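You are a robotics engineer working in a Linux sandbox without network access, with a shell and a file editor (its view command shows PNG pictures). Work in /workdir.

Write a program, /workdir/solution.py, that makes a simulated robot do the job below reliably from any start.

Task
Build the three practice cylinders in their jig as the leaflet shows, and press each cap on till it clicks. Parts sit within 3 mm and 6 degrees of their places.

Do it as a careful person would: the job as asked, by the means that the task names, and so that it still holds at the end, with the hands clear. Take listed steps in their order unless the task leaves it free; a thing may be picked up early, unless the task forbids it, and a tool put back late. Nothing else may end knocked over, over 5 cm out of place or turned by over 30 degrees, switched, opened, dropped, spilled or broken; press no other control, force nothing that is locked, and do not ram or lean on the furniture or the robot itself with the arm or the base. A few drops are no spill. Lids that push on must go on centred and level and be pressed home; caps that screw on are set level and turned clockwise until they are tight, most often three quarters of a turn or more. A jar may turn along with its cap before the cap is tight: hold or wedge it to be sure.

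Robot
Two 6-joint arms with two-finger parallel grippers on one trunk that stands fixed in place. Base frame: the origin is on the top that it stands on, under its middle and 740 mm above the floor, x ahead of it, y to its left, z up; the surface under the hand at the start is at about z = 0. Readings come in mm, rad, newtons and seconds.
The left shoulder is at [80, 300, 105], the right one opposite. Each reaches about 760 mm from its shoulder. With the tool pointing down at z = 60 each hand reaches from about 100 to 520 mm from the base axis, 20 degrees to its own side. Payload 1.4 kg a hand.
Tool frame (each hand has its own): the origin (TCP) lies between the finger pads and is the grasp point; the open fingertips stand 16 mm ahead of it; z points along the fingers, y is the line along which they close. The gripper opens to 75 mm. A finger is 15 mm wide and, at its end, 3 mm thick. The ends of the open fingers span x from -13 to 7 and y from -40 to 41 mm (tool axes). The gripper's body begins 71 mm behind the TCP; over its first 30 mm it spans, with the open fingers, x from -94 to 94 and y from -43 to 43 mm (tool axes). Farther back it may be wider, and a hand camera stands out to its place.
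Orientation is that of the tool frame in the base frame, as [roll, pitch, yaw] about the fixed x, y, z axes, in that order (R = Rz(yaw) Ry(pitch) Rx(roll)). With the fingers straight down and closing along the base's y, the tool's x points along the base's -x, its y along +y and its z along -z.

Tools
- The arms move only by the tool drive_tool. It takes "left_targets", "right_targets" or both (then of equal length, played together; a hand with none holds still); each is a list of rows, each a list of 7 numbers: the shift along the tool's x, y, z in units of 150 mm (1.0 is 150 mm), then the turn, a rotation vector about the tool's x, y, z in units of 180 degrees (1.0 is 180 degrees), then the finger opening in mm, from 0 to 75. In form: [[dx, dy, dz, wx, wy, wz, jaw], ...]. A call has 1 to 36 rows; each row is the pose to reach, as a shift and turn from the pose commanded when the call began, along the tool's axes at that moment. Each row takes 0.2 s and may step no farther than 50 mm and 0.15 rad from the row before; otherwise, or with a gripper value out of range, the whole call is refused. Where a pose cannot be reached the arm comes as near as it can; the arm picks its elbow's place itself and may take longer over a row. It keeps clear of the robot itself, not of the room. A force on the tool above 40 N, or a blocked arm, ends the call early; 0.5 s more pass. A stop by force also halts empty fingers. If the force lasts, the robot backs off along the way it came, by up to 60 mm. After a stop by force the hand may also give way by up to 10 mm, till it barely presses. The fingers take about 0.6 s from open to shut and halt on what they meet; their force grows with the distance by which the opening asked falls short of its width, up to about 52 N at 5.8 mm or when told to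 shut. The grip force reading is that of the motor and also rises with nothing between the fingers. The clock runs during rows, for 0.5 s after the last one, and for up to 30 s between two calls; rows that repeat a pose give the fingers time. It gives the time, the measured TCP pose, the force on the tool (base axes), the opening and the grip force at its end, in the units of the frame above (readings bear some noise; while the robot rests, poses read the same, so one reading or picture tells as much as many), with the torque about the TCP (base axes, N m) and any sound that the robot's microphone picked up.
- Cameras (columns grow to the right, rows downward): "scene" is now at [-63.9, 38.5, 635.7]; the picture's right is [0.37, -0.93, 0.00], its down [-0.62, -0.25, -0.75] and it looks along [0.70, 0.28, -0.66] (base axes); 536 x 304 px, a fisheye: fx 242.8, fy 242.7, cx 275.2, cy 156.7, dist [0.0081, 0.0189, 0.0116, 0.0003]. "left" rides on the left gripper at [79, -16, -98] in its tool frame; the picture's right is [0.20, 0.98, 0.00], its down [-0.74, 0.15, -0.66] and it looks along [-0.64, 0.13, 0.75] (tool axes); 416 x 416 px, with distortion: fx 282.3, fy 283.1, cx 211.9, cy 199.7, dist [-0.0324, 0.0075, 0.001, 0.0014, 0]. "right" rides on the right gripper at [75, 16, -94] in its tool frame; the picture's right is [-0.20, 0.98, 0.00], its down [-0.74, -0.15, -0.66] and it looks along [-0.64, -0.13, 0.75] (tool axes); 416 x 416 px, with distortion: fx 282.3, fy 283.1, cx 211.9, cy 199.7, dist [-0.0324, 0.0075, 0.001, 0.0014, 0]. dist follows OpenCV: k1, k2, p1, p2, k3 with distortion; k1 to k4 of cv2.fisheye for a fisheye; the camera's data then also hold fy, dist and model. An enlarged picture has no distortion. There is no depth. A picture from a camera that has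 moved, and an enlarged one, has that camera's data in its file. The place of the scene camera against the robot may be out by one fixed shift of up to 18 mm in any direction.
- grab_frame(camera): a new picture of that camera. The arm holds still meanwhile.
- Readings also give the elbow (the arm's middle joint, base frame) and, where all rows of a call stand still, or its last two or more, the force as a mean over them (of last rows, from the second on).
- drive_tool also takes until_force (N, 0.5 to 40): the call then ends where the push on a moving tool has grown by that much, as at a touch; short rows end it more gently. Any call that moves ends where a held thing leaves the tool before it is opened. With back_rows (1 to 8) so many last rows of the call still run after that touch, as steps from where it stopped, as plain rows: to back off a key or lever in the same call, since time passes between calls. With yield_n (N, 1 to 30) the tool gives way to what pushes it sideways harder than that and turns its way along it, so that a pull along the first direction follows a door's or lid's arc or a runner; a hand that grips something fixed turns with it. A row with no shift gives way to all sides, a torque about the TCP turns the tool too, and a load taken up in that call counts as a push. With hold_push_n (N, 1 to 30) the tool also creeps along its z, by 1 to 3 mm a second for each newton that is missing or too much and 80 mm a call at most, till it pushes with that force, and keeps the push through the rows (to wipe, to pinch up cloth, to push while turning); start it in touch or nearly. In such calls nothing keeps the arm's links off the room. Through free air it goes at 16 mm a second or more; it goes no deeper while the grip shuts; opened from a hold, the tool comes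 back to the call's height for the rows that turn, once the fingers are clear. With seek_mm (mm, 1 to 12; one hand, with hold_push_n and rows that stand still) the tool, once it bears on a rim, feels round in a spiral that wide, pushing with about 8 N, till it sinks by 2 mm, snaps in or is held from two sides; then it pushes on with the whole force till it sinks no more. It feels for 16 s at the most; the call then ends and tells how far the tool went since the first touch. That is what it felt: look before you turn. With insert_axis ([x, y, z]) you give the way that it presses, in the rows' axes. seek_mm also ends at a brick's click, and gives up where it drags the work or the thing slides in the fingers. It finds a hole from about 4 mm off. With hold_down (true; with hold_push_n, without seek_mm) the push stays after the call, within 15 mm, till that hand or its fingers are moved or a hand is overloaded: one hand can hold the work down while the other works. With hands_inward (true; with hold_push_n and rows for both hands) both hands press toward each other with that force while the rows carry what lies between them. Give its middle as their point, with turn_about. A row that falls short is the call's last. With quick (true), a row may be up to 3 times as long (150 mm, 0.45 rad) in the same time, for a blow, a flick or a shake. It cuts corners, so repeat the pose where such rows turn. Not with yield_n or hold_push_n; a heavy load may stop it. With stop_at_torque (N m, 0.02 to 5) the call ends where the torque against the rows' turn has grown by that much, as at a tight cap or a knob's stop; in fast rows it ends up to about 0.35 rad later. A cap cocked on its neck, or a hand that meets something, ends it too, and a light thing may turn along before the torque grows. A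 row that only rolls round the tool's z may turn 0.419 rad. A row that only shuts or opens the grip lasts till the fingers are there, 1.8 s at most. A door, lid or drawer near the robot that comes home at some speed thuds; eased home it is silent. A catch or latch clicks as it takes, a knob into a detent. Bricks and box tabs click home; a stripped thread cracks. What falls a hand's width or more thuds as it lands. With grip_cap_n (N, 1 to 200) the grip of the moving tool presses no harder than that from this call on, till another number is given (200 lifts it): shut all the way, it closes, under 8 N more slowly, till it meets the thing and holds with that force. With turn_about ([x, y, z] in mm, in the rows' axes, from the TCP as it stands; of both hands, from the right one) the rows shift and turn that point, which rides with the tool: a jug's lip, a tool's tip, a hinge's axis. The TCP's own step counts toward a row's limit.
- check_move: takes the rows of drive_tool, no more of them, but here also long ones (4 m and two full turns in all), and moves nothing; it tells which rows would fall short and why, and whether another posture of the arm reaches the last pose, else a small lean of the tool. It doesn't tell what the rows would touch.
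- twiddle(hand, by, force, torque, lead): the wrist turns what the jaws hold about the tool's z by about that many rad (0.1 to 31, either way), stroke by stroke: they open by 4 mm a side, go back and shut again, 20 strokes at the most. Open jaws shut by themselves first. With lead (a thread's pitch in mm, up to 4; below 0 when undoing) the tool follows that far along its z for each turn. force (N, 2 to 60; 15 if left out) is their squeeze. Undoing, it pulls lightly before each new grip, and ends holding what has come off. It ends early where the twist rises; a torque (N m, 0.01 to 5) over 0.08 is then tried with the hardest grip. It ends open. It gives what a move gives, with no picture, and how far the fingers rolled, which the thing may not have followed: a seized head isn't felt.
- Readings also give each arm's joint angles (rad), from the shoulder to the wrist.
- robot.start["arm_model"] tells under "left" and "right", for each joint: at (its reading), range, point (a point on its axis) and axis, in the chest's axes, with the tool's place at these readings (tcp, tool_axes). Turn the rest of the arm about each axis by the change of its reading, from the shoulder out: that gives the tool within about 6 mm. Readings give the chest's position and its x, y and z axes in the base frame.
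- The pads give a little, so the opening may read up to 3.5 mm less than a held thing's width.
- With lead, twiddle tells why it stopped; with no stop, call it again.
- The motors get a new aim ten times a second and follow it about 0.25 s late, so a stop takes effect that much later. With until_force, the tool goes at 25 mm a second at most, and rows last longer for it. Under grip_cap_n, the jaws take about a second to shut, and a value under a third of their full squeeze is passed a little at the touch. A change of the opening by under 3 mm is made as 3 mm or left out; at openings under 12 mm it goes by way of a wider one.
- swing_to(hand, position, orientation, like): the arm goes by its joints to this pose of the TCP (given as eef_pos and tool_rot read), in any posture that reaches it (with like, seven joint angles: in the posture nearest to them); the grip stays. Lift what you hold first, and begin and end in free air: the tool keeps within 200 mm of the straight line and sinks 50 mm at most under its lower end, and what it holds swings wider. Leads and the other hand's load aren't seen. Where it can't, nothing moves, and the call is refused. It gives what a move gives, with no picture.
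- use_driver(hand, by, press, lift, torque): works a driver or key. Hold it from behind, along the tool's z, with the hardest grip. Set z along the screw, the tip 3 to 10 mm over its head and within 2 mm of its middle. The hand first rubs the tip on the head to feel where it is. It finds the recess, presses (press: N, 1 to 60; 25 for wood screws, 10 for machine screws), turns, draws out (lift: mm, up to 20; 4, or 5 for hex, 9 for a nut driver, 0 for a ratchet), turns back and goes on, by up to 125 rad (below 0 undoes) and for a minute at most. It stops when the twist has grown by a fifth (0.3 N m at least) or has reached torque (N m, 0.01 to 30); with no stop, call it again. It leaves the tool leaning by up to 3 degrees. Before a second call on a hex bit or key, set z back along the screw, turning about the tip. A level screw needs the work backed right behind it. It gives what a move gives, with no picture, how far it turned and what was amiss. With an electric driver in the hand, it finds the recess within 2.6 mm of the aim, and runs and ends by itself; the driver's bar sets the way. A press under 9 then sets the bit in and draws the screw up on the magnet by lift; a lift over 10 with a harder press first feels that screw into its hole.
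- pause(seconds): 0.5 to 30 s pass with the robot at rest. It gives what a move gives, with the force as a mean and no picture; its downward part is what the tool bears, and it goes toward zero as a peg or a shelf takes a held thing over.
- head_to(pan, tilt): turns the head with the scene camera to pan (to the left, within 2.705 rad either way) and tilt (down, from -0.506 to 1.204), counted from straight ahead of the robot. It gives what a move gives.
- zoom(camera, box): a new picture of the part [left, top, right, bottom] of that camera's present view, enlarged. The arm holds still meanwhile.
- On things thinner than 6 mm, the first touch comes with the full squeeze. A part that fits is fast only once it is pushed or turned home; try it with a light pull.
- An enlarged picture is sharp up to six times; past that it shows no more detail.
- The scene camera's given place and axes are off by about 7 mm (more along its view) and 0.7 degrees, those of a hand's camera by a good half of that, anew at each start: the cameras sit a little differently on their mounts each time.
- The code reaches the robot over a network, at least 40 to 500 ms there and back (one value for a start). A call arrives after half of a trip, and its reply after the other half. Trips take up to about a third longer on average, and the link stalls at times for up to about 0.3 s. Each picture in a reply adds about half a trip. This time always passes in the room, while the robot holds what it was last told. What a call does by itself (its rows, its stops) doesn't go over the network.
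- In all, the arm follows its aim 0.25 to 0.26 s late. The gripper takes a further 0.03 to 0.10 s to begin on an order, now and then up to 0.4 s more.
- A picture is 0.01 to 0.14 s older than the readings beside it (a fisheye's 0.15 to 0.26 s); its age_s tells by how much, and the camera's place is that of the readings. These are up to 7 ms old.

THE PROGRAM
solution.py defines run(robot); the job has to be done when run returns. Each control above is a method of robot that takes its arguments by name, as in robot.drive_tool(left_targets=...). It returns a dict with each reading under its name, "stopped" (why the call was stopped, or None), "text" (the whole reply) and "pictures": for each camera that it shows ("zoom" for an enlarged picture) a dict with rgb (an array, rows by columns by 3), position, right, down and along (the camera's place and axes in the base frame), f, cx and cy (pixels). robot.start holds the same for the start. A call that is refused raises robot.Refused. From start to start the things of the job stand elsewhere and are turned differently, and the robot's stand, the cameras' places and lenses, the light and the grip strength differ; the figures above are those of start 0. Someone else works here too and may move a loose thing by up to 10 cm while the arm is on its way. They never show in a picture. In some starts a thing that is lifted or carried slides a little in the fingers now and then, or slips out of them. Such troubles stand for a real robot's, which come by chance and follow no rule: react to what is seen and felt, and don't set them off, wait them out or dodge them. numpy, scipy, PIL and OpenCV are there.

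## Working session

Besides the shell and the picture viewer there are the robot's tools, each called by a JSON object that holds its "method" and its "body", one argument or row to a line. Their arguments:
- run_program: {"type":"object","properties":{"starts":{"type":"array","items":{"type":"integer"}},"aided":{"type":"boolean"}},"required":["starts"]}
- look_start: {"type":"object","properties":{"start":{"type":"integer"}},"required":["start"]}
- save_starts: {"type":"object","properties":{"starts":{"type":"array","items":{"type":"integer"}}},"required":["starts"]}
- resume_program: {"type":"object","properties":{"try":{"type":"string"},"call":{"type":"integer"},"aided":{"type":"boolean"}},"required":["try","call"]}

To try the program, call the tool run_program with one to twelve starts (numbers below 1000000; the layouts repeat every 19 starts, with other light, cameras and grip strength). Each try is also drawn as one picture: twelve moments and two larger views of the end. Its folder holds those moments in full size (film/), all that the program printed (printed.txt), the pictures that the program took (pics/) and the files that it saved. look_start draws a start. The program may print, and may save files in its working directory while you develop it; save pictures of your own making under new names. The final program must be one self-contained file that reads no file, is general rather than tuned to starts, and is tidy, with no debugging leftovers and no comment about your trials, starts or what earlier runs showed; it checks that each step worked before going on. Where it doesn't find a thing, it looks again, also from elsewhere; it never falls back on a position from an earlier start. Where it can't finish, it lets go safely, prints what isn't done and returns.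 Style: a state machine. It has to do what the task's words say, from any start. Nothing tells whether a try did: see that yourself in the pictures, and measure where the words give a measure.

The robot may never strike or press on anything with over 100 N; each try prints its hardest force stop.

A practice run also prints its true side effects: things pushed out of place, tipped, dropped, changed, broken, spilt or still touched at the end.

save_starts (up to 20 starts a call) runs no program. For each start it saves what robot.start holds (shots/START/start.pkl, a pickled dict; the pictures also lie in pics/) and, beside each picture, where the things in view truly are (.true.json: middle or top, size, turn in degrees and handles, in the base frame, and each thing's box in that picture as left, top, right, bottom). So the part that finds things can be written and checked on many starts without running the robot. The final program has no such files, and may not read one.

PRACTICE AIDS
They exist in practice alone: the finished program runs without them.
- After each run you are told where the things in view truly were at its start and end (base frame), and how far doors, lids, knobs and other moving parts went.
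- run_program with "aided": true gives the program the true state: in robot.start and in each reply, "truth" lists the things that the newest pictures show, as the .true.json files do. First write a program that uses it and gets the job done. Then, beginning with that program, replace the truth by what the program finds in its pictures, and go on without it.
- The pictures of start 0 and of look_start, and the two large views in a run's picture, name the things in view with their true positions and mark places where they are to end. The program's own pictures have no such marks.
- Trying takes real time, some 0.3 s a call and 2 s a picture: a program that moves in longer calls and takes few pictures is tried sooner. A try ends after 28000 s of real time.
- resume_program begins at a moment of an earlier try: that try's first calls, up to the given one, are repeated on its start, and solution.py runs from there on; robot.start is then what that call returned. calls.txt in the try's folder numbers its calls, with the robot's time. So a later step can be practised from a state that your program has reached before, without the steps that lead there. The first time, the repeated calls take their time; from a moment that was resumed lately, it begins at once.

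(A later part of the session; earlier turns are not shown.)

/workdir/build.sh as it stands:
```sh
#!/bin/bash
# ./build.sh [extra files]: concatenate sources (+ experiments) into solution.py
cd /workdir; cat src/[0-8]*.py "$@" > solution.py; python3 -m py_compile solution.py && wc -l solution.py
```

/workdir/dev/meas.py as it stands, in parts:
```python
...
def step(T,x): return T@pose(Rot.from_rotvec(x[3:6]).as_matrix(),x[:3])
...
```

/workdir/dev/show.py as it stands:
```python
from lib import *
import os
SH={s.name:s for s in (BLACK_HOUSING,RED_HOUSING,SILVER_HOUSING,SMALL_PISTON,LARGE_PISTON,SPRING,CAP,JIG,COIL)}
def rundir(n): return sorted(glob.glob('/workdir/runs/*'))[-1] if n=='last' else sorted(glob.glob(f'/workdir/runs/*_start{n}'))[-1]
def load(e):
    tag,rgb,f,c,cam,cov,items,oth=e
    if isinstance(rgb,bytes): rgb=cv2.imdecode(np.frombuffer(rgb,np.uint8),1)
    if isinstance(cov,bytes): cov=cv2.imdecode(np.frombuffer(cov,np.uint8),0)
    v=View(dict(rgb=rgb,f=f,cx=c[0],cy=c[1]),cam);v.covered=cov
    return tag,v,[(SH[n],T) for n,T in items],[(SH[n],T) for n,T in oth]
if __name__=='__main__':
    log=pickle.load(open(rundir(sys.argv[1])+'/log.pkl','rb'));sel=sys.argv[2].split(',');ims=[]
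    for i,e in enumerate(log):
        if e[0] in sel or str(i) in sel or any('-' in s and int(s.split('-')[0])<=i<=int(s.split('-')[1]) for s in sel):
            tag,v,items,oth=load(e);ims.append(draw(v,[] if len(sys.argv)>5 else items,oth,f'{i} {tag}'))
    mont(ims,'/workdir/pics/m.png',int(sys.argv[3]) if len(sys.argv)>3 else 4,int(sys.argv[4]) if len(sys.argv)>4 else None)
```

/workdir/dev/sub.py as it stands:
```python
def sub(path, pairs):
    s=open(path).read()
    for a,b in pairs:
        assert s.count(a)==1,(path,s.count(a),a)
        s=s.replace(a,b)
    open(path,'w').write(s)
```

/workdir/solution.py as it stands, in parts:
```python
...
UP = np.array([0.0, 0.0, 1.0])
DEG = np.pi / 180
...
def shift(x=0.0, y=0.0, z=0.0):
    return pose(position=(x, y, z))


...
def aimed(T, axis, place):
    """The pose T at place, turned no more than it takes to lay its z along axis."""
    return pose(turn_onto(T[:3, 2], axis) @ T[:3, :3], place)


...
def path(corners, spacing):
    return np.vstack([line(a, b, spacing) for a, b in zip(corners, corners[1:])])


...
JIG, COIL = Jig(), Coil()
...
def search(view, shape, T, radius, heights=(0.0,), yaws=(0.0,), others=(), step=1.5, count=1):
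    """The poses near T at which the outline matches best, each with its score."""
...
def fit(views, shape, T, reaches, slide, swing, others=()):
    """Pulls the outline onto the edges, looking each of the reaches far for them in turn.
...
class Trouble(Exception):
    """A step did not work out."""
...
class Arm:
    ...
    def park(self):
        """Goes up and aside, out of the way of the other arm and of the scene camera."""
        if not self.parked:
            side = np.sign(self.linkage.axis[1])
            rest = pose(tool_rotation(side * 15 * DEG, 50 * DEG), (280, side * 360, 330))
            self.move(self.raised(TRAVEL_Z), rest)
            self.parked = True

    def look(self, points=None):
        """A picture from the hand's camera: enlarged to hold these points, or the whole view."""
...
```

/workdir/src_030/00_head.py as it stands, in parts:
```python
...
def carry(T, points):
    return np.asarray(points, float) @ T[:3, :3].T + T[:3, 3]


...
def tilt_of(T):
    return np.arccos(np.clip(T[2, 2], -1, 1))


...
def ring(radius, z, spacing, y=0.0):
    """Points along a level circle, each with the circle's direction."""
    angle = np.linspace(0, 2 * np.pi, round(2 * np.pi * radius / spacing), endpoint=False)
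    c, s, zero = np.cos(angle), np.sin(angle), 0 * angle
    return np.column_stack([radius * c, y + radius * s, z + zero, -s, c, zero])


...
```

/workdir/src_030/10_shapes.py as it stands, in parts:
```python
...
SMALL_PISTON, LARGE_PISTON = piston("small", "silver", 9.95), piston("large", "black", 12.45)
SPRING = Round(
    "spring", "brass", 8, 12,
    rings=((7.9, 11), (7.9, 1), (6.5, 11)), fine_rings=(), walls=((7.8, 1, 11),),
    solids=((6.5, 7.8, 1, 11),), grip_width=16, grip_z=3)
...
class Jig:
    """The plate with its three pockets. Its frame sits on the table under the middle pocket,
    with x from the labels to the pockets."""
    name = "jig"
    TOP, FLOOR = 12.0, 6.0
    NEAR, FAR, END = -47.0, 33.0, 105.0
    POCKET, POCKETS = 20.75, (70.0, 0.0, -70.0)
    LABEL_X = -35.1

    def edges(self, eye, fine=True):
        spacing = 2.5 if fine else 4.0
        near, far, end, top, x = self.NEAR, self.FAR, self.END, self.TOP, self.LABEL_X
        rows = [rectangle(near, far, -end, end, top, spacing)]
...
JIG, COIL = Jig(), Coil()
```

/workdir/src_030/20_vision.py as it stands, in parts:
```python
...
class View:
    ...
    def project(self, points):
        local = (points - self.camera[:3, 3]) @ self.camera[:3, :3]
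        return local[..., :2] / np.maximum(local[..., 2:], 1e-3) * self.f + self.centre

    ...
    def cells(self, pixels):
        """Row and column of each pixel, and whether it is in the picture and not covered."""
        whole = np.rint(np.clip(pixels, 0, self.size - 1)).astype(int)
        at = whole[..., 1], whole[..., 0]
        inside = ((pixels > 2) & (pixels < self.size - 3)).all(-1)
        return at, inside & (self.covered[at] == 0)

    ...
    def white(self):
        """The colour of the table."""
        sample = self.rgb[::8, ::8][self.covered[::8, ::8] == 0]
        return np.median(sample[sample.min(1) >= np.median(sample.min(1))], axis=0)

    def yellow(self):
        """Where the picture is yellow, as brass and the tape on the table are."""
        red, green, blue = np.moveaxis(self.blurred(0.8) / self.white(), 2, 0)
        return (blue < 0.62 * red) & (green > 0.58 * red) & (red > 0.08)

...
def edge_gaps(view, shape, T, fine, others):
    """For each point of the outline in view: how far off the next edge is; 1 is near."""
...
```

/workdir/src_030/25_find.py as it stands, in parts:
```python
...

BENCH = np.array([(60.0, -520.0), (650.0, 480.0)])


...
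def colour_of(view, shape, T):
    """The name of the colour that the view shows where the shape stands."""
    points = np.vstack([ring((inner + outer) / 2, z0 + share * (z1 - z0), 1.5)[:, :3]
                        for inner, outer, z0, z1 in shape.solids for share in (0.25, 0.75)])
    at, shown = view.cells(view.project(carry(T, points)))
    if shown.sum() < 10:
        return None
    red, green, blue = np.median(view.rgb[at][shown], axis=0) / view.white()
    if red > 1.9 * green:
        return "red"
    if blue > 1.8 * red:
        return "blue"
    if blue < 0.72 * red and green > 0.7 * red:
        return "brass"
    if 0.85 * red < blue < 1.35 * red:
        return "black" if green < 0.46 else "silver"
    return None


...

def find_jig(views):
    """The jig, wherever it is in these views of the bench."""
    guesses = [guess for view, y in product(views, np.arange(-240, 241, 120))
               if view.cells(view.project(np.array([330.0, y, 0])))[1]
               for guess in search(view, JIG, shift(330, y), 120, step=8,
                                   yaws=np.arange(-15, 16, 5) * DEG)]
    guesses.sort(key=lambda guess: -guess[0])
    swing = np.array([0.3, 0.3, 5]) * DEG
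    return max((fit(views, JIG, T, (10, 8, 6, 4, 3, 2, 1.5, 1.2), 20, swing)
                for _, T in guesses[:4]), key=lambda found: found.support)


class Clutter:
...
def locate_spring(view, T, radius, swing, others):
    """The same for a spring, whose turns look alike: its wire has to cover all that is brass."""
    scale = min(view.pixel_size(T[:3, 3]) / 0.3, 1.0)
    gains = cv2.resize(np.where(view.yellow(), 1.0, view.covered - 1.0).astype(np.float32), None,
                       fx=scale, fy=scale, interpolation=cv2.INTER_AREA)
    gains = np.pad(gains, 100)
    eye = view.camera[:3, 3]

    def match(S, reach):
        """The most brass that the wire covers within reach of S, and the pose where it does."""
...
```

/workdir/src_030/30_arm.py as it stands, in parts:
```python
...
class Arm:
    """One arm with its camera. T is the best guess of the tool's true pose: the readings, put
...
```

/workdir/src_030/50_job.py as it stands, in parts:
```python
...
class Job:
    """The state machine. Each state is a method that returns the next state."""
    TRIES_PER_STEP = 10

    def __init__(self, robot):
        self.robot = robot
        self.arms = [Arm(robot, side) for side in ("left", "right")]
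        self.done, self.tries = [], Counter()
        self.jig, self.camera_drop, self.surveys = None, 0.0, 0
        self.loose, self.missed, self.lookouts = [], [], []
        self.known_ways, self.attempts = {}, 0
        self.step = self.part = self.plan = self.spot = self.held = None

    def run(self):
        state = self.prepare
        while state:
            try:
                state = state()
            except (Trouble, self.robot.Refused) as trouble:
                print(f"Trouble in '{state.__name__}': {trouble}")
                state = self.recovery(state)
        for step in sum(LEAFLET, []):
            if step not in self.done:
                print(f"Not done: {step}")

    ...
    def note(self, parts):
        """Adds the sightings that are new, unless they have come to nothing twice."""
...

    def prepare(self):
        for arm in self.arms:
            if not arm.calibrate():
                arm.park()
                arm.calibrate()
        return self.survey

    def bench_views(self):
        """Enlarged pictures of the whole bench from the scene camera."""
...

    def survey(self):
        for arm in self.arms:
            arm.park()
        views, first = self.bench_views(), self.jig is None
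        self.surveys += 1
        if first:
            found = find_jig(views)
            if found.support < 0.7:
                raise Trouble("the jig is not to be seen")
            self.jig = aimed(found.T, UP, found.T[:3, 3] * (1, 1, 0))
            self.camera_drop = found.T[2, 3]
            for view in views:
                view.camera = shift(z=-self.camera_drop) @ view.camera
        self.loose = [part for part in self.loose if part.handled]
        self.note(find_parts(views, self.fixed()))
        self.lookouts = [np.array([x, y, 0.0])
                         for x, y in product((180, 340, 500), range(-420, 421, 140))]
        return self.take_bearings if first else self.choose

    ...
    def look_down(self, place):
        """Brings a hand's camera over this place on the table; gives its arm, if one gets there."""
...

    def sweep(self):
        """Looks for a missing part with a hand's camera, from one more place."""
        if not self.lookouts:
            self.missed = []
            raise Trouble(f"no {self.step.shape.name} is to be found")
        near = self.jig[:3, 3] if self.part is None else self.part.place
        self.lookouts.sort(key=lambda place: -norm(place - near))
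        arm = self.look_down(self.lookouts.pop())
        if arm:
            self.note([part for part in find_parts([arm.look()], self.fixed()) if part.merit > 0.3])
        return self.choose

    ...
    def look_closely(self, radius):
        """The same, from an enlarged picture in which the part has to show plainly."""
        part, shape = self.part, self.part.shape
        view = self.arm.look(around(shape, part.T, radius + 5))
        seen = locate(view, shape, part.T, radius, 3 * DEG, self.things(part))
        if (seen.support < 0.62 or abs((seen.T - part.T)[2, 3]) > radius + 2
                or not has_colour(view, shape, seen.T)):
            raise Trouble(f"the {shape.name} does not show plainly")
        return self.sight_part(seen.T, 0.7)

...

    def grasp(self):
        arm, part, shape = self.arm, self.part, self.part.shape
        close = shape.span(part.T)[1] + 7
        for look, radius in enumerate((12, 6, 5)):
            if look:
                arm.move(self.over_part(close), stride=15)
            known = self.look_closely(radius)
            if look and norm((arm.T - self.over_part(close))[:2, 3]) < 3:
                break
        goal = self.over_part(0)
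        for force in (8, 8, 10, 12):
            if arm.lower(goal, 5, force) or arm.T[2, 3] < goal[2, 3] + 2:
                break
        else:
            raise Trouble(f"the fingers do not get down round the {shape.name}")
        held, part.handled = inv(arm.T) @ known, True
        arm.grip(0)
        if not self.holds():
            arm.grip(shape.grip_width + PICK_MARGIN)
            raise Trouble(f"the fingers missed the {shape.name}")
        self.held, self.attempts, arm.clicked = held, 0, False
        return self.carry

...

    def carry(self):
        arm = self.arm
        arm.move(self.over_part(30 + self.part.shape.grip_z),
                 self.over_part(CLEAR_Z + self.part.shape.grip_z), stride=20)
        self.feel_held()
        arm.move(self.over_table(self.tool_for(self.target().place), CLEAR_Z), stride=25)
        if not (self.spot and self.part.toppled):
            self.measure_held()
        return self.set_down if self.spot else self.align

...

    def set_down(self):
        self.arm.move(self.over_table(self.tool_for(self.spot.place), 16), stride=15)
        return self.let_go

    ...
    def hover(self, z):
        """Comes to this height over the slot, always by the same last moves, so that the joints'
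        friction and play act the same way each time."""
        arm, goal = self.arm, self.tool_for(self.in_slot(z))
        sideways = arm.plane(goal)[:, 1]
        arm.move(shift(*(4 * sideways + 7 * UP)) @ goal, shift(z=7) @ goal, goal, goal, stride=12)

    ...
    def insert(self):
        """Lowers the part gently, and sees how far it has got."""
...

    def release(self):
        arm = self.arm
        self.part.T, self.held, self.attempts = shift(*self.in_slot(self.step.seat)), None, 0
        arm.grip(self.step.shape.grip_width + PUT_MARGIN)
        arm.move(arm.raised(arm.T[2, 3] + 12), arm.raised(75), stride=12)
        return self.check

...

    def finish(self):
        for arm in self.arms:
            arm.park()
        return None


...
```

```bash
cd /workdir && awk -F'[][]' '$2>=188 && $2<=225' runs/030_start82/notes.txt | cut -c1-190 | head -70; cat dev/multi.py
```

```text
[188]    mv grasp/lower 5 err [0.4 0.3 0.2] F [-1.9 -0.8  0.7] w 28.20  
[189]    mv grasp/grip 1 err [ 0.7 -0.1 -0.9] F [-1.5  0.5  0.3] w 8.50  
[189] CARRY
[191]    mv carry/move 4 err [0.2 1.2 0.4] F [-0.9 -0.2 -2.2] w 8.50  
[194]    mv carry/move 10 err [-1.6 -1.8 -0.3] F [-3.5 -0.9 -1.4] w 8.50  
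[194]  locate measure_held #48 large piston sup 0.80 cl 0.50 d [0.2 0.  0.2] tilt [-0.5 -0.3] black
[194] ALIGN
[194]   fit #49 jig sup 0.99 d [-1.9  0.8 -0.6]
[194]   fit #49 large piston sup 0.81 d [-0.1 -0.1 -0.3]
[194]   foot [ 2.5 -7.7 67.1] tilt [-2.3 -1.4] F [-3.5 -0.9 -1.4] steady True off [-2.5 -4.6 -3.1]
[197]    mv hover/move 6 err [-0.5  0.5  0.1] F [-0.9  0.5  0.3] w 8.50  
[197]   fit #50 jig sup 0.95 d [ 0.1 -1.6  0.4]
[197]   fit #50 large piston sup 0.55 d [-0.1 -0.1 -0.1]
[197]   foot [-0.3  2.1 30.9] tilt [1.  0.2] F [-0.9  0.5  0.3] steady True off [-3.5 -6.4 -2.9]
[199]    mv hover/move 4 err [1.8 0.4 0.7] F [0.3 0.8 1.8] w 8.50  
[199]   fit #51 jig sup 0.97 d [ 0.2  0.3 -0.3]
[199]   fit #51 large piston sup 0.48 d [ 0.  -0.2  0.1]
[199]   foot [ 1.5 -0.  31.9] tilt [0.1 0. ] F [0.3 0.8 1.8] steady False off [-3.2 -6.  -3.1]
[201]    mv lift_clear/move 4 err [-0.2 -0.1 -2.2] F [-0.7  0.4 -3. ] w 8.50  
[201]  locate measure_held #52 large piston sup 0.90 cl 0.56 d [-0.1  0.   0.1] tilt [ 0.  -0.2] black
[203]    mv hover/move 5 err [-1.2 -0.5  1.9] F [1.2 0.2 0.3] w 8.50  
[203]   fit #53 jig sup 0.95 d [ 0.  -0.1  0.3]
[203]   fit #53 large piston sup 0.48 d [-0.1 -0.2 -0.2]
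[203]   foot [-1.1 -0.5 32.6] tilt [-0.2  0.1] F [1.2 0.2 0.3] steady False off [-3.2 -6.1 -2.8]
[205]    mv lift_clear/move 3 err [-0.7 -0.8 -1.9] F [-1.6  0.1 -2.1] w 8.50  
[205]  locate measure_held #54 large piston sup 0.87 cl 0.56 d [ 0.1 -0.  -0.2] tilt [-0.4  0. ] black
[207]    mv hover/move 5 err [-0.6  2.1  2.3] F [-0.8  0.7  1.8] w 8.50  
[207]   fit #55 jig sup 0.97 d [-0.1  0.2 -0.2]
[207]   fit #55 large piston sup 0.45 d [-0.1  0.1 -0. ]
[207]   foot [-0.6  1.5 33.4] tilt [0.3 0.4] F [-0.8  0.7  1.8] steady False off [-3.4 -5.9 -3. ]
[209]    mv hover/move 4 err [ 0.1 -2.1 -1.3] F [1.1 1.2 0.5] w 8.50  
[209]   fit #56 jig sup 0.97 d [-0.3  0.2  0.2]
[209]   fit #56 large piston sup 0.48 d [-0.1  0.   0. ]
[209]   foot [ 0.4 -2.3 29.6] tilt [-0.1  0.2] F [1.1 1.2 0.5] steady False off [-3.5 -5.8 -2.9]
[211]    mv hover/move 4 err [1.1 0.3 0.9] F [-0.1  0.8  2.3] w 8.50  
[211]   fit #57 jig sup 0.96 d [ 0.2 -0.1 -0. ]
[211]   fit #57 large piston sup 0.43 d [ 0.  -0.1  0.1]
[211]   foot [ 1.   0.3 31.9] tilt [-0.1  0.2] F [-0.1  0.8  2.3] steady False off [-3.3 -5.9 -2.9]
[213]    mv hover/move 4 err [-0.6 -0.5 -0.8] F [0.9 1.  1.2] w 8.50  
[213]   fit #58 jig sup 0.95 d [-0.3 -0.  -0.1]
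[213]   fit #58 large piston sup 0.54 d [-0.1 -0.1 -0.2]
[213]   foot [-0.3 -0.4 30.3] tilt [ 0.  -0.1] F [0.9 1.  1.2] steady False off [-3.6 -5.9 -3. ]
[213] INSERT
[216]    mv insert/lower 12 err [0.8 0.6 1.7] F [-0.5 -0.7  3.7] w 8.50  
[216]   fit #59 jig sup 0.97 d [-0.2  0.8 -0.2]
[216]   fit #59 large piston sup 0.26 d [-0.1 -0.3 -0.1]
[216]   foot [ 0.7 -0.3 10. ] tilt [ 0.3 -0.2] F [-0.5 -0.7  3.7] steady False off [-3.9 -5.1 -3.2]
[216] RELEASE
[218]    mv release/grip 1 err [-0.2 -0.4 -1.1] F [-1.2  0.7  0.7] w 18.60  
[220]    mv release/move 3 err [ 1.4  0.6 -2.6] F [-0.3 -0.1 -1.9] w 18.60  
[220] CHECK
[221]    mv check/move 1 err [0.1 0.4 0.8] F [ 2.2  0.6 -0.5] w 74.50  
[221]   fit #60 jig sup 0.93 d [0.1 0.2 0.3]
[221]  locate is_at #61 large piston sup 0.89 cl 0.56 d [ 0.4 -0.1  1.3] tilt [-0.6 -0.1] black
[221] CHOOSE
[221] ===== small piston of the black cylinder [406.9  66.8] left [ 20.  -29.8  20.    0.2] 0.00 cost 0.53 spot None
[221] REHEARSE
from show import *
ims=[]
for a in sys.argv[3:]:
    n,ids=a.split(':');log=pickle.load(open(rundir(n)+'/log.pkl','rb'))
    for i in ids.split(','):
        tag,v,items,oth=load(log[int(i)]);ims.append(draw(v,items,oth,f'{n}:{i} {tag}'))
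mont(ims,'/workdir/pics/m.png',int(sys.argv[1]),int(sys.argv[2]))
```

```bash
cd /workdir/dev && python3 multi.py 3 400 91:93,94,104 84:142,143 82:55 && echo ok
```

```text
ok
```

View /workdir/pics/m.png

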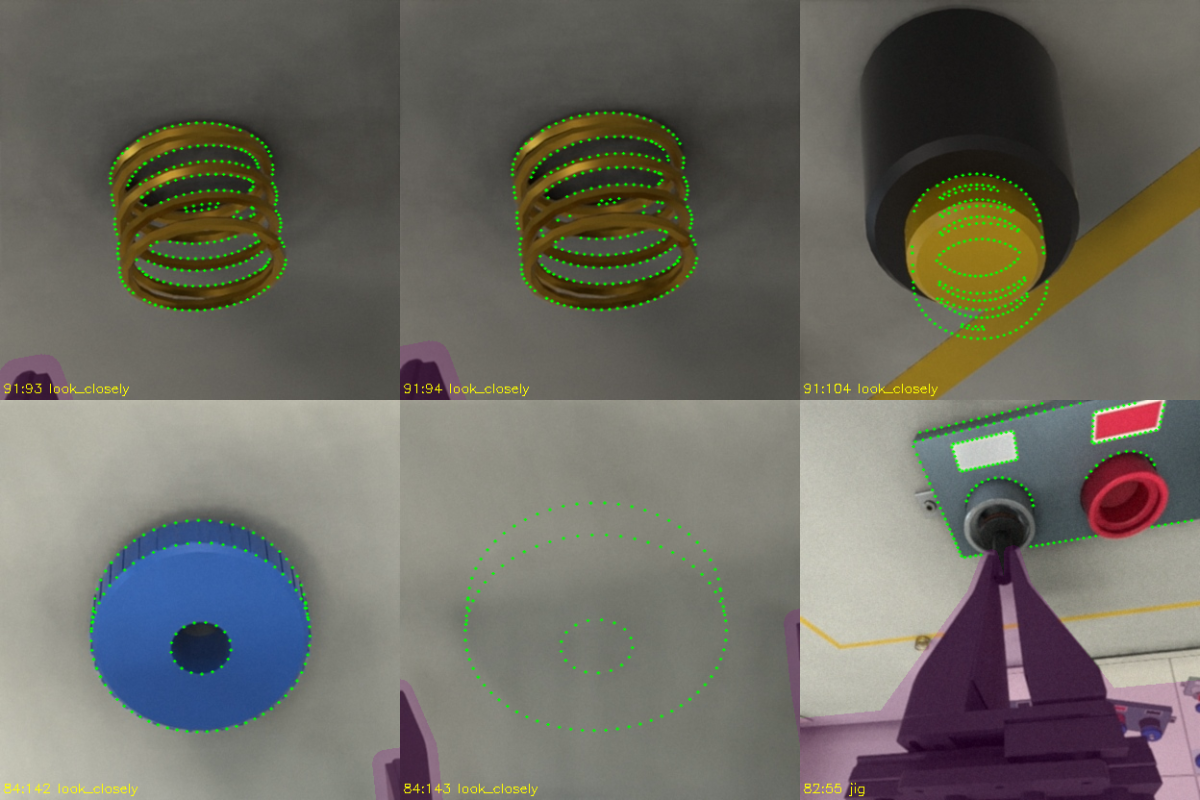

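```bash
cd /workdir/dev && cat show.py lib.py | head -70; grep -h "locate look_closely" ../runs/030*/notes.txt | awk '{s=""; for(i=1;i<=NF;i++) if($i=="sup"){k=i}; name=$5; if(k>6) name=$5" "$6; if($(k+1)>0.62) c[name" -> "$NF]++} END{for(x in c) print c[x], x}'
```

```text
from lib import *
import os
SH={s.name:s for s in (BLACK_HOUSING,RED_HOUSING,SILVER_HOUSING,SMALL_PISTON,LARGE_PISTON,SPRING,CAP,JIG,COIL)}
def rundir(n): return sorted(glob.glob('/workdir/runs/*'))[-1] if n=='last' else sorted(glob.glob(f'/workdir/runs/*_start{n}'))[-1]
def load(e):
    tag,rgb,f,c,cam,cov,items,oth=e
    if isinstance(rgb,bytes): rgb=cv2.imdecode(np.frombuffer(rgb,np.uint8),1)
    if isinstance(cov,bytes): cov=cv2.imdecode(np.frombuffer(cov,np.uint8),0)
    v=View(dict(rgb=rgb,f=f,cx=c[0],cy=c[1]),cam);v.covered=cov
    return tag,v,[(SH[n],T) for n,T in items],[(SH[n],T) for n,T in oth]
if __name__=='__main__':
    log=pickle.load(open(rundir(sys.argv[1])+'/log.pkl','rb'));sel=sys.argv[2].split(',');ims=[]
    for i,e in enumerate(log):
        if e[0] in sel or str(i) in sel or any('-' in s and int(s.split('-')[0])<=i<=int(s.split('-')[1]) for s in sel):
            tag,v,items,oth=load(e);ims.append(draw(v,[] if len(sys.argv)>5 else items,oth,f'{i} {tag}'))
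    mont(ims,'/workdir/pics/m.png',int(sys.argv[3]) if len(sys.argv)>3 else 4,int(sys.argv[4]) if len(sys.argv)>4 else None)
import glob,sys,pickle,time
for _f in sorted(glob.glob('/workdir/src/[0-8]*.py')): exec(compile(open(_f).read(),_f,'exec'))
sys.path.append('/workdir');from mont import mont
np.set_printoptions(precision=2,suppress=True,linewidth=170)
def toolT(r,s): return pose(Rotation.from_euler('xyz',r[s+'_tool_rot']).as_matrix(),r[s+'_eef_pos'])
def draw(view,items,others=(),text=None,k=1):
    im=np.clip(view.rgb[...,::-1],0,255).astype(np.uint8).copy()
    im[view.covered>0]=im[view.covered>0]*0.8+np.array([30,0,30])
    im=cv2.resize(im,None,fx=k,fy=k)
    for n,(shape,T) in enumerate(items):
        P,_=view.outline(shape,T,False,[o for o in others if o[1] is not T]);u=view.project(P);u=u[view.cells(u)[1]]
        for q in u: cv2.circle(im,tuple(np.rint(((q+.5)*k-.5)*8).astype(int)),8,[(0,255,0),(0,255,255),(255,0,255),(255,255,0)][n%4],-1,cv2.LINE_AA,3)
    if text: cv2.putText(im,text,(3,im.shape[0]-8),0,0.45,(0,255,255),1)
    return im
24 black housing -> black
85 spring -> brass
1 spring -> None
77 cap -> blue
29 silver housing -> silver
51 large piston -> black
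33 red housing -> red
25 small piston -> silver
```

```bash
cd /workdir/dev && cat > t_col.py <<'EOF'
from show import *
from collections import defaultdict
D=defaultdict(list)
for f in sorted(glob.glob('/workdir/runs/0[123]*/log.pkl')):
    if f<'/workdir/runs/016': continue
    try: log=pickle.load(open(f,'rb'))
    except Exception as e: continue
    for i,e in enumerate(log):
        if e[0] in('look_closely','grasp'):
            try: tag,v,items,oth=load(e)
            except Exception: continue
            shape,T=items[0]
            if tilt_of(T)>0.3: continue
            gaps=edge_gaps(v,shape,T,False,oth);sup=(gaps<1).mean() if len(gaps) else 0
            if sup<0.62: continue
            if shape is COIL: shape=SPRING
            points = np.vstack([ring((inner + outer) / 2, z0 + share * (z1 - z0), 1.5)[:, :3] for inner, outer, z0, z1 in shape.solids for share in (0.25, 0.75)])
            at, shown = v.cells(v.project(carry(T, points)))
            r,g,b=np.median(v.rgb[at][shown], axis=0) / v.white()
            D[shape.name].append((g/r,b/r,g))
for k,a in D.items():
    a=np.array(a);print(k,len(a));print(np.percentile(a,[0,1,10,50,90,99,100],axis=0).T)
EOF
time python3 t_col.py
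```

```text
red housing 189
[[0.22 0.23 0.24 0.27 0.3  0.31 0.31]
 [0.36 0.36 0.38 0.4  0.42 0.43 0.44]
 [0.22 0.23 0.25 0.28 0.3  0.31 0.32]]
black housing 170
[[0.95 0.96 0.97 1.   1.03 1.06 1.07]
 [0.91 0.93 0.97 1.03 1.07 1.1  1.11]
 [0.2  0.21 0.23 0.26 0.29 0.31 0.33]]
silver housing 199
[[0.98 0.99 1.01 1.02 1.03 1.05 1.05]
 [0.97 0.98 1.02 1.05 1.08 1.1  1.12]
 [0.78 0.8  0.84 0.9  0.97 1.02 1.03]]
small piston 177
[[0.95 0.98 1.01 1.03 1.04 1.05 1.06]
 [0.87 0.96 1.03 1.07 1.1  1.11 1.12]
 [0.71 0.73 0.78 0.86 0.92 0.96 0.97]]
large piston 348
[[0.92 0.94 0.96 1.   1.04 1.07 1.08]
 [0.91 0.93 0.97 1.03 1.08 1.11 1.12]
 [0.16 0.17 0.18 0.2  0.22 0.33 0.37]]
spring 393
[[0.72 0.73 0.75 0.78 0.82 0.86 0.87]
 [0.2  0.23 0.26 0.3  0.35 0.37 0.38]
 [0.44 0.47 0.53 0.58 0.65 0.7  0.77]]
cap 398
[[1.38 1.44 1.62 1.79 1.91 1.99 2.03]
 [2.3  2.49 2.96 3.4  3.71 3.9  3.99]
 [0.34 0.41 0.46 0.53 0.58 0.71 0.74]]
real	0m44.918s
user	0m55.345s
sys	0m3.405s
```

```bash
cd /workdir/dev && cat > t_col2.py <<'EOF'
from show import *
log=pickle.load(open(rundir(91)+'/log.pkl','rb'))
for i in (92,93,94):
    tag,v,items,oth=load(log[i]);T=items[0][1];shape=SPRING
    points = np.vstack([ring((inner + outer) / 2, z0 + share * (z1 - z0), 1.5)[:, :3] for inner, outer, z0, z1 in shape.solids for share in (0.25, 0.75)])
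    at, shown = v.cells(v.project(carry(T, points)))
    r,g,b=np.median(v.rgb[at][shown], axis=0) / v.white();print(i,g/r,b/r,g,v.yellow()[at][shown].mean())
EOF
python3 t_col2.py
```

```text
92 0.8106383 0.2970011 0.6 0.7666666666666667
93 0.7236287 0.30671862 0.5833333 0.6666666666666666
94 0.72512317 0.34336716 0.5714286 0.6666666666666666
```

```bash
cd /workdir && cat dev/sub.py && cat > /tmp/e1.py <<'EOF'
import sys;sys.path.insert(0,'/workdir/dev')
from sub import sub
sub('/workdir/src/25_find.py',[
("if blue < 0.72 * red and green > 0.7 * red:","if blue < 0.72 * red and green > 0.6 * red:"),
('''    """The same for a spring, whose turns look alike: its wire has to cover all that is brass."""''',
 '''    """The exact pose of a spring. Its turns look alike, so its wire has to cover all the brass."""'''),
('''def find_jig(views):
    """The jig, wherever it is in these views of the bench."""
    guesses = [guess for view, y in product(views, np.arange(-240, 241, 120))
               if view.cells(view.project(np.array([330.0, y, 0])))[1]
               for guess in search(view, JIG, shift(330, y), 120, step=8,
                                   yaws=np.arange(-15, 16, 5) * DEG)]
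    guesses.sort(key=lambda guess: -guess[0])
    swing = np.array([0.3, 0.3, 5]) * DEG
    return max((fit(views, JIG, T, (10, 8, 6, 4, 3, 2, 1.5, 1.2), 20, swing)
                for _, T in guesses[:4]), key=lambda found: found.support)
''','''def find_jig(views):
    """The jig's pose, wherever it is in these views of the bench, or None."""
    guesses = [guess for view, place in product(views, MIDLINE)
               if view.cells(view.project(place))[1]
               for guess in search(view, JIG, shift(*place), 120, step=8,
                                   yaws=np.arange(-15, 16, 5) * DEG)]
    guesses.sort(key=lambda guess: -guess[0])
    swing = np.array([0.3, 0.3, 5]) * DEG
    fits = [fit(views, JIG, T, (10, 8, 6, 4, 3, 2, 1.5, 1.2), 20, swing) for _, T in guesses[:4]]
    best = max(fits, key=lambda found: found.support, default=None)
    return best.T if best and best.support > 0.7 else None
'''),
('''BENCH = np.array([(60.0, -520.0), (650.0, 480.0)])
''','''BENCH = np.array([(60.0, -520.0), (650.0, 480.0)])  # corners of the area that the arms can work in
MIDLINE = np.array([(330.0, y, 0.0) for y in (0, 120, -120, 240, -240)])    # places across it
'''),
])
sub('/workdir/src/50_job.py',[
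('''    """The state machine. Each state is a method that returns the next state."""
''','''    """The state machine. Each state is a method that returns the next state.

    At first:           prepare, survey, take_bearings
    For each part:      choose, rehearse, approach, grasp, carry, align, insert, release, check
    For a cap also:     press, check
    To change the grip: carry, set_down, let_go, choose
    To look again:      survey, sweep_for_jig, sweep, seek
    To free the hand:   put_aside, set_down, let_go
    At last:            finish
    """
'''),
('''            except (Trouble, self.robot.Refused) as trouble:''','''            except (Trouble, self.robot.Refused, ValueError, cv2.error) as trouble:'''),
('''    def prepare(self):
        for arm in self.arms:''','''    def prepare(self):
        """Measures each hand's camera against its fingers; if need be, before another background."""
        for arm in self.arms:'''),
('''    def survey(self):
        for arm in self.arms:
            arm.park()
        views, first = self.bench_views(), self.jig is None
        self.surveys += 1
        if first:
            found = find_jig(views)
            if found.support < 0.7:
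                raise Trouble("the jig is not to be seen")
            self.jig = aimed(found.T, UP, found.T[:3, 3] * (1, 1, 0))
            self.camera_drop = found.T[2, 3]
            for view in views:
''','''    def survey(self):
        """Finds the jig and the loose parts with the scene camera, the arms out of its way."""
        for arm in self.arms:
            arm.park()
        views, first = self.bench_views(), self.jig is None
        self.surveys += 1
        if first:
            seen = find_jig(views)
            if seen is None:
                return self.sweep_for_jig
            self.jig, self.camera_drop = aimed(seen, UP, seen[:3, 3] * (1, 1, 0)), seen[2, 3]
            for view in views:
'''),
('''    def sweep(self):
''','''    def sweep_for_jig(self):
        """Looks for the jig with the hands' cameras, all along the bench."""
        for place in MIDLINE:
            arm = self.look_down(place)
            seen = arm and find_jig([arm.look()])
            if seen is not None:
                self.jig = aimed(seen, UP, seen[:3, 3] * (1, 1, 0))
                return self.survey
        raise Trouble("the jig is not to be seen")

    def sweep(self):
'''),
('''    def grasp(self):
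''','''    def grasp(self):
        """Goes down round the part, guided by close looks, and feels that it has got it."""
'''),
('''    def carry(self):
''','''    def carry(self):
        """Lifts the part over everything else and takes it to where it is to go."""
'''),
('''    def set_down(self):
''','''    def set_down(self):
        """Brings the part down till it hangs just over the free spot."""
'''),
('''    def release(self):
''','''    def release(self):
        """Opens the fingers and draws them straight up."""
'''),
('''    def finish(self):
''','''    def finish(self):
        """Takes the hands clear of the work."""
'''),
('''        """The same, from an enlarged picture in which the part has to show plainly."""''',
 '''        """Sights the part in an enlarged picture, in which it has to show plainly."""'''),
])
EOF
python3 /tmp/e1.py && ./build.sh && awk 'length>100{print FILENAME": "FNR}' src/*.py; python3 -m pyflakes solution.py 2>&1 | head; python3 -m pycodestyle --max-line-length=100 solution.py 2>&1 | head
```

```text
def sub(path, pairs):
    s=open(path).read()
    for a,b in pairs:
        assert s.count(a)==1,(path,s.count(a),a)
        s=s.replace(a,b)
    open(path,'w').write(s)
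1809 solution.py
src/50_job.py: 160
python3.13: No module named pyflakes
python3.13: No module named pycodestyle
```

```bash
cd /workdir && python3 - <<'EOF'
import sys;sys.path.insert(0,'dev')
from sub import sub
sub('src/50_job.py',[('"""Measures each hand\'s camera against its fingers; if need be, before another background."""','"""Measures each hand\'s camera against its fingers, if need be over another background."""')])
EOF
cat > dev/lint.py <<'EOF'
import ast,re,collections
s=open('/workdir/solution.py').read();t=ast.parse(s)
uses=collections.Counter()
for n in ast.walk(t):
    if isinstance(n,ast.Name) and isinstance(n.ctx,ast.Load): uses[n.id]+=1
    if isinstance(n,ast.Attribute) and isinstance(n.ctx,ast.Load): uses[n.attr]+=1
for n in ast.walk(t):
    if isinstance(n,(ast.FunctionDef,ast.ClassDef)) and not uses[n.name] and not n.name.startswith('__'): print('unused def',n.name)
    if isinstance(n,ast.Name) and isinstance(n.ctx,ast.Store) and not uses[n.id] and n.id!='_': print('unused name',n.id,n.lineno)
    if isinstance(n,ast.Attribute) and isinstance(n.ctx,ast.Store) and not uses[n.attr]: print('unused attr',n.attr,n.lineno)
    if isinstance(n,(ast.Import,ast.ImportFrom)):
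        for a in n.names:
            if not uses[a.asname or a.name]: print('unused import',a.name)
    if isinstance(n,ast.FunctionDef):
        loads={m.id for m in ast.walk(n) if isinstance(m,ast.Name) and isinstance(m.ctx,ast.Load)}
        for m in ast.walk(n):
            if isinstance(m,ast.Name) and isinstance(m.ctx,ast.Store) and m.id not in loads and m.id!='_': print('unused local',n.name,m.id)
        for a in n.args.args:
            if a.arg not in loads and a.arg!='self': print('unused arg',n.name,a.arg)
for i,l in enumerate(s.split('\n'),1):
    if len(l)>100 or l!=l.rstrip(): print('line',i,len(l))
print([m for m in re.findall(r'(?i)\b(open\(|pickle|truth|debug|trial|start \d+|run \d+|todo)\b',s)])
EOF
./build.sh && python3 dev/lint.py
cat > dbg_jig.py <<'EOF'

# ---- forced: the scene camera does not find the jig
_find_jig=find_jig
def find_jig(views):
    if len(views)>1: return None
    r=_find_jig(views);note('hand jig',None if r is None else r[:3,3]);return r
EOF
./build.sh dbg.py dbg_jig.py
```

```text
1809 solution.py
unused arg edges fine
unused arg edges eye
unused arg edges fine
unused name FLOOR 237
[]
1877 solution.py
```

```bash
cd /workdir && sed -i 's/    TOP, FLOOR = 12.0, 6.0/    TOP = 12.0/' src/10_shapes.py && ./build.sh dbg.py dbg_jig.py
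```

```text
1877 solution.py
```

{"method": "run_program", "body": {
  "starts": [6,9,13,15],
  "aided": true
}}

```text
start 6: the program ran to its end; ended at 480 s after 385 calls; force stops 0; side effects: none; picture: runs/031_start6/film.png
truly, at the start (base frame, mm): cylinder housing middle [427.0, -67.0, 13.0], turned 3.0 degrees; small piston middle [403.0, 64.0, 19.0], turned -16.0 degrees; piston spring middle [485.0, -332.0, 6.0], turned -29.0 degrees; cylinder housing middle [379.0, -296.0, 13.0], turned -58.0 degrees; large piston middle [163.0, -56.0, 19.0], turned -179.0 degrees; cylinder housing middle [382.0, 206.0, 13.0], turned -115.0 degrees; large piston middle [481.0, 65.0, 19.0], turned -52.0 degrees; cylinder cap middle [223.0, -146.0, 7.0], turned 156.0 degrees; cylinder cap middle [224.0, -249.0, 7.0], turned 167.0 degrees; cylinder cap middle [201.0, -460.0, 7.0], turned 155.0 degrees; seal plate middle [280.0, -534.0, 12.0], turned -90.0 degrees; cylinder leaflet middle [671.0, -148.0, 133.0], turned -90.0 degrees; solenoid valve middle [370.0, -594.0, 26.0], turned -90.0 degrees; seal plate middle [280.0, -590.0, 12.0], turned -90.0 degrees; solenoid valve middle [370.0, -652.0, 26.0], turned -90.0 degrees; seal plate middle [280.0, -646.0, 12.0], turned -90.0 degrees
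truly, at the end (base frame, mm): cylinder housing middle [333.0, -70.0, 19.0], turned -14.0 degrees; cylinder housing middle [333.0, -140.0, 19.0], turned -59.0 degrees; large piston middle [333.0, -210.0, 28.0], turned 121.0 degrees; cylinder housing middle [333.0, -210.0, 19.0], turned 164.0 degrees; cylinder cap middle [333.0, -140.0, 34.0], turned 110.0 degrees; cylinder cap middle [333.0, -210.0, 34.0], turned -177.0 degrees; cylinder cap middle [333.0, -70.0, 34.0], turned -160.0 degrees; seal plate middle [280.0, -534.0, 12.0], turned -90.0 degrees; blanking block middle [370.0, -536.0, 14.0], turned -90.0 degrees; seal plate middle [280.0, -590.0, 12.0], turned -90.0 degrees; solenoid valve middle [370.0, -594.0, 26.0], turned -90.0 degrees; seal plate middle [280.0, -646.0, 12.0], turned -90.0 degrees; valve coil middle [450.0, -600.0, 14.0], turned -90.0 degrees; solenoid valve middle [370.0, -652.0, 26.0], turned -90.0 degrees
Done: red housing of the red cylinder
Done: black housing of the black cylinder
Done: silver housing of the silver cylinder
Done: large piston of the silver cylinder
Done: small piston of the black cylinder
Done: large piston of the red cylinder
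Done: spring of the black cylinder
Done: spring of the silver cylinder
Done: spring of the red cylinder
Done: cap of the red cylinder
Done: cap of the black cylinder
Done: cap of the silver cylinder
cpu 104

start 9: the program ran to its end; ended at 548 s after 411 calls; force stops 0; side effects: none; picture: runs/031_start9/film.png
truly, at the start (base frame, mm): cylinder housing middle [381.0, 190.0, 13.0], turned -94.0 degrees; small piston middle [383.0, 19.0, 19.0], turned -123.0 degrees; cylinder housing middle [277.0, 263.0, 13.0], turned -58.0 degrees; large piston middle [431.0, 280.0, 19.0], turned -75.0 degrees; cylinder housing middle [389.0, 124.0, 13.0], turned -40.0 degrees; large piston middle [445.0, 409.0, 19.0], turned 3.0 degrees; cylinder cap middle [183.0, -138.0, 7.0], turned -41.0 degrees; cylinder cap middle [179.0, 24.0, 7.0], turned 91.0 degrees; cylinder cap middle [359.0, -66.0, 7.0], turned 67.0 degrees; valve coil middle [400.0, -350.0, 14.0], turned -90.0 degrees; blanking block middle [320.0, -286.0, 14.0], turned -90.0 degrees; solenoid valve middle [320.0, -344.0, 26.0], turned -90.0 degrees; valve coil middle [400.0, -410.0, 14.0], turned -90.0 degrees; solenoid valve middle [320.0, -402.0, 26.0], turned -90.0 degrees; seal plate middle [230.0, -284.0, 12.0], turned -90.0 degrees; valve coil middle [400.0, -470.0, 14.0], turned -90.0 degrees
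truly, at the end (base frame, mm): cylinder housing middle [283.0, 179.0, 19.0], turned -49.0 degrees; cylinder housing middle [283.0, 109.0, 19.0], turned -88.0 degrees; large piston middle [283.0, 109.0, 28.0], turned -74.0 degrees; cylinder housing middle [283.0, 40.0, 19.0], turned -11.0 degrees; large piston middle [283.0, 40.0, 28.0], turned -13.0 degrees; cylinder cap middle [283.0, 109.0, 34.0], turned 34.0 degrees; cylinder cap middle [283.0, 179.0, 34.0], turned 121.0 degrees; cylinder cap middle [283.0, 40.0, 34.0], turned 21.0 degrees; solenoid valve middle [320.0, -344.0, 26.0], turned -90.0 degrees; solenoid valve middle [320.0, -402.0, 26.0], turned -90.0 degrees; seal plate middle [230.0, -340.0, 12.0], turned -90.0 degrees; seal plate middle [230.0, -396.0, 12.0], turned -90.0 degrees; blanking block middle [320.0, -286.0, 14.0], turned -90.0 degrees; solenoid valve middle [320.0, -460.0, 26.0], turned -90.0 degrees; seal plate middle [230.0, -284.0, 12.0], turned -90.0 degrees; seal plate middle [230.0, -452.0, 12.0], turned -90.0 degrees
Done: black housing of the black cylinder
Done: red housing of the red cylinder
Done: silver housing of the silver cylinder
Done: large piston of the red cylinder
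Done: large piston of the silver cylinder
Trouble in 'grasp': the small piston does not show plainly
Done: small piston of the black cylinder
Done: spring of the black cylinder
Done: spring of the silver cylinder
Done: spring of the red cylinder
Done: cap of the silver cylinder
Done: cap of the black cylinder
Done: cap of the red cylinder
cpu 113

start 13: the program ran to its end; ended at 525 s after 399 calls; force stops 0; side effects: none; picture: runs/031_start13/film.png
truly, at the start (base frame, mm): cylinder housing middle [442.0, 139.0, 13.0], turned -23.0 degrees; small piston middle [259.0, -26.0, 19.0], turned -16.0 degrees; cylinder housing middle [343.0, 196.0, 13.0], turned -66.0 degrees; large piston middle [405.0, -114.0, 19.0], turned 150.0 degrees; cylinder housing middle [454.0, -265.0, 13.0], turned -179.0 degrees; large piston middle [263.0, -203.0, 19.0], turned 102.0 degrees; piston spring middle [478.0, -319.0, 6.0], turned -146.0 degrees; cylinder cap middle [166.0, -24.0, 7.0], turned 12.0 degrees; cylinder cap middle [178.0, -354.0, 7.0], turned 104.0 degrees; cylinder cap middle [336.0, -338.0, 7.0], turned -79.0 degrees; blanking block middle [370.0, -486.0, 14.0], turned -90.0 degrees; valve coil middle [450.0, -550.0, 14.0], turned -90.0 degrees; seal plate middle [280.0, -596.0, 12.0], turned -90.0 degrees; cylinder leaflet middle [647.0, 15.0, 133.0], turned -90.0 degrees; solenoid valve middle [370.0, -660.0, 26.0], turned -90.0 degrees; seal plate middle [280.0, -652.0, 12.0], turned -90.0 degrees
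truly, at the end (base frame, mm): cylinder housing middle [333.0, -20.0, 19.0], turned -8.0 degrees; cylinder housing middle [333.0, -90.0, 19.0], turned -63.0 degrees; cylinder housing middle [333.0, -160.0, 19.0], turned -175.0 degrees; large piston middle [333.0, -161.0, 28.0], turned 73.0 degrees; cylinder cap middle [333.0, -20.0, 34.0], turned -63.0 degrees; cylinder cap middle [333.0, -160.0, 34.0], turned 163.0 degrees; cylinder cap middle [333.0, -90.0, 34.0], turned -79.0 degrees; seal plate middle [280.0, -484.0, 12.0], turned -90.0 degrees; blanking block middle [370.0, -486.0, 14.0], turned -90.0 degrees; seal plate middle [280.0, -540.0, 12.0], turned -90.0 degrees; solenoid valve middle [370.0, -544.0, 26.0], turned -90.0 degrees; seal plate middle [280.0, -596.0, 12.0], turned -90.0 degrees; solenoid valve middle [370.0, -602.0, 26.0], turned -90.0 degrees; valve coil middle [450.0, -550.0, 14.0], turned -90.0 degrees; seal plate middle [280.0, -652.0, 12.0], turned -90.0 degrees; valve coil middle [450.0, -610.0, 14.0], turned -90.0 degrees
Done: black housing of the black cylinder
Done: silver housing of the silver cylinder
Done: red housing of the red cylinder
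Done: large piston of the red cylinder
Done: large piston of the silver cylinder
Done: small piston of the black cylinder
Done: spring of the silver cylinder
Done: spring of the black cylinder
Done: spring of the red cylinder
Done: cap of the red cylinder
Done: cap of the black cylinder
Done: cap of the silver cylinder
cpu 125

start 15: the program ran to its end; ended at 552 s after 401 calls; force stops 0; side effects: none; picture: runs/031_start15/film.png
truly, at the start (base frame, mm): cylinder housing middle [379.0, 230.0, 13.0], turned 176.0 degrees; small piston middle [322.0, 260.0, 19.0], turned 133.0 degrees; piston spring middle [581.0, -144.0, 6.0], turned 105.0 degrees; cylinder housing middle [448.0, 202.0, 13.0], turned -13.0 degrees; large piston middle [437.0, 322.0, 19.0], turned -126.0 degrees; cylinder housing middle [158.0, -51.0, 13.0], turned 97.0 degrees; large piston middle [491.0, 315.0, 19.0], turned -131.0 degrees; piston spring middle [364.0, -282.0, 6.0], turned -121.0 degrees; cylinder cap middle [351.0, -183.0, 7.0], turned 56.0 degrees; cylinder cap middle [439.0, 25.0, 7.0], turned 31.0 degrees; cylinder cap middle [424.0, -128.0, 7.0], turned -52.0 degrees; blanking block middle [370.0, -336.0, 14.0], turned -90.0 degrees; solenoid valve middle [370.0, -394.0, 26.0], turned -90.0 degrees; valve coil middle [450.0, -400.0, 14.0], turned -90.0 degrees; seal plate middle [280.0, -334.0, 12.0], turned -90.0 degrees; seal plate middle [280.0, -390.0, 12.0], turned -90.0 degrees
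truly, at the end (base frame, mm): cylinder housing middle [333.0, 130.0, 19.0], turned -171.0 degrees; small piston middle [333.0, 129.0, 28.0], turned 130.0 degrees; cylinder housing middle [333.0, 60.0, 19.0], turned 5.0 degrees; large piston middle [333.0, 60.0, 28.0], turned -125.0 degrees; cylinder housing middle [333.0, -10.0, 19.0], turned -19.0 degrees; large piston middle [333.0, -10.0, 28.0], turned -130.0 degrees; cylinder cap middle [333.0, 60.0, 34.0], turned 27.0 degrees; cylinder cap middle [333.0, 130.0, 34.0], turned 61.0 degrees; cylinder cap middle [333.0, -10.0, 34.0], turned -82.0 degrees; seal plate middle [280.0, -390.0, 12.0], turned -90.0 degrees; seal plate middle [280.0, -334.0, 12.0], turned -90.0 degrees; seal plate middle [280.0, -446.0, 12.0], turned -90.0 degrees; solenoid valve middle [370.0, -394.0, 26.0], turned -90.0 degrees; blanking block middle [370.0, -336.0, 14.0], turned -90.0 degrees; solenoid valve middle [370.0, -452.0, 26.0], turned -90.0 degrees; seal plate middle [280.0, -502.0, 12.0], turned -90.0 degrees
Trouble in 'approach': the silver housing is not where it was
Done: red housing of the red cylinder
Done: black housing of the black cylinder
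Done: silver housing of the silver cylinder
Done: small piston of the black cylinder
Done: large piston of the red cylinder
Done: large piston of the silver cylinder
Done: spring of the silver cylinder
Done: spring of the red cylinder
Done: spring of the black cylinder
Done: cap of the silver cylinder
Done: cap of the red cylinder
Done: cap of the black cylinder
cpu 112
```

```bash
cd /workdir && python3 - <<'EOF'
import sys;sys.path.insert(0,'dev')
from sub import sub
sub('src/50_job.py',[('''            self.missed = []
            raise Trouble(f"no {self.step.shape.name} is to be found")''','''            self.missed = []
            self.tries[self.step] += self.TRIES_PER_STEP // 3
            raise Trouble(f"no {self.step.shape.name} is to be found")''')])
EOF
cat > dbg_fail.py <<'EOF'

# ---- forced faults, chosen by where the jig stands
MODE=[None]
_run=run
def _mode(job):
    if MODE[0] is None and job.jig is not None:
        y=job.jig[1,3];MODE[0]='hide' if y<-115 else 'offset' if y<-60 else 'deaf' if y<85 else 'error';print('MODE',MODE[0])
    return MODE[0]
_fp=find_parts
def find_parts(views,fixed):
    r=_fp(views,fixed)
    return [p for p in r if p.shape is not SMALL_PISTON] if _mode(JOB[0])=='hide' else r
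_ins=Job.insert
def insert(self):
    if _mode(self)=='offset' and self.step.shape is LARGE_PISTON and self.step.slot==1:
        jig=self.jig
        old=self.in_slot
        self.in_slot=lambda z,step=None: old(z,step)+(9,0,0)
        try:
            self.hover(self.step.rim+7);return _ins(self)
        finally: del self.in_slot
    return _ins(self)
Job.insert=insert
_take=Arm.take
def take(self,reply):
    _take(self,reply)
    if JOB[0] and MODE[0]=='deaf' and JOB[0].step and JOB[0].step.slot==0: self.clicked=False
Arm.take=take
SEEN=set()
def _fail(name):
    f=getattr(Job,name)
    def g(self):
        key=(name,self.step and self.step.shape.name[-6:])
        if _mode(self)=='error' and key in {('align','ousing'),('carry','piston'),('insert','spring'),('grasp','cap'),('release','piston'),('press','cap'),('check','spring'),('check','ousing')} and key not in SEEN:
            SEEN.add(key)
            if name=='release': f(self)
            raise ValueError('forced')
        return f(self)
    g.__name__=name;setattr(Job,name,g)
for _n in 'align carry insert grasp release press check'.split(): _fail(_n)
EOF
./build.sh dbg.py dbg_fail.py
```

```text
1912 solution.py
```

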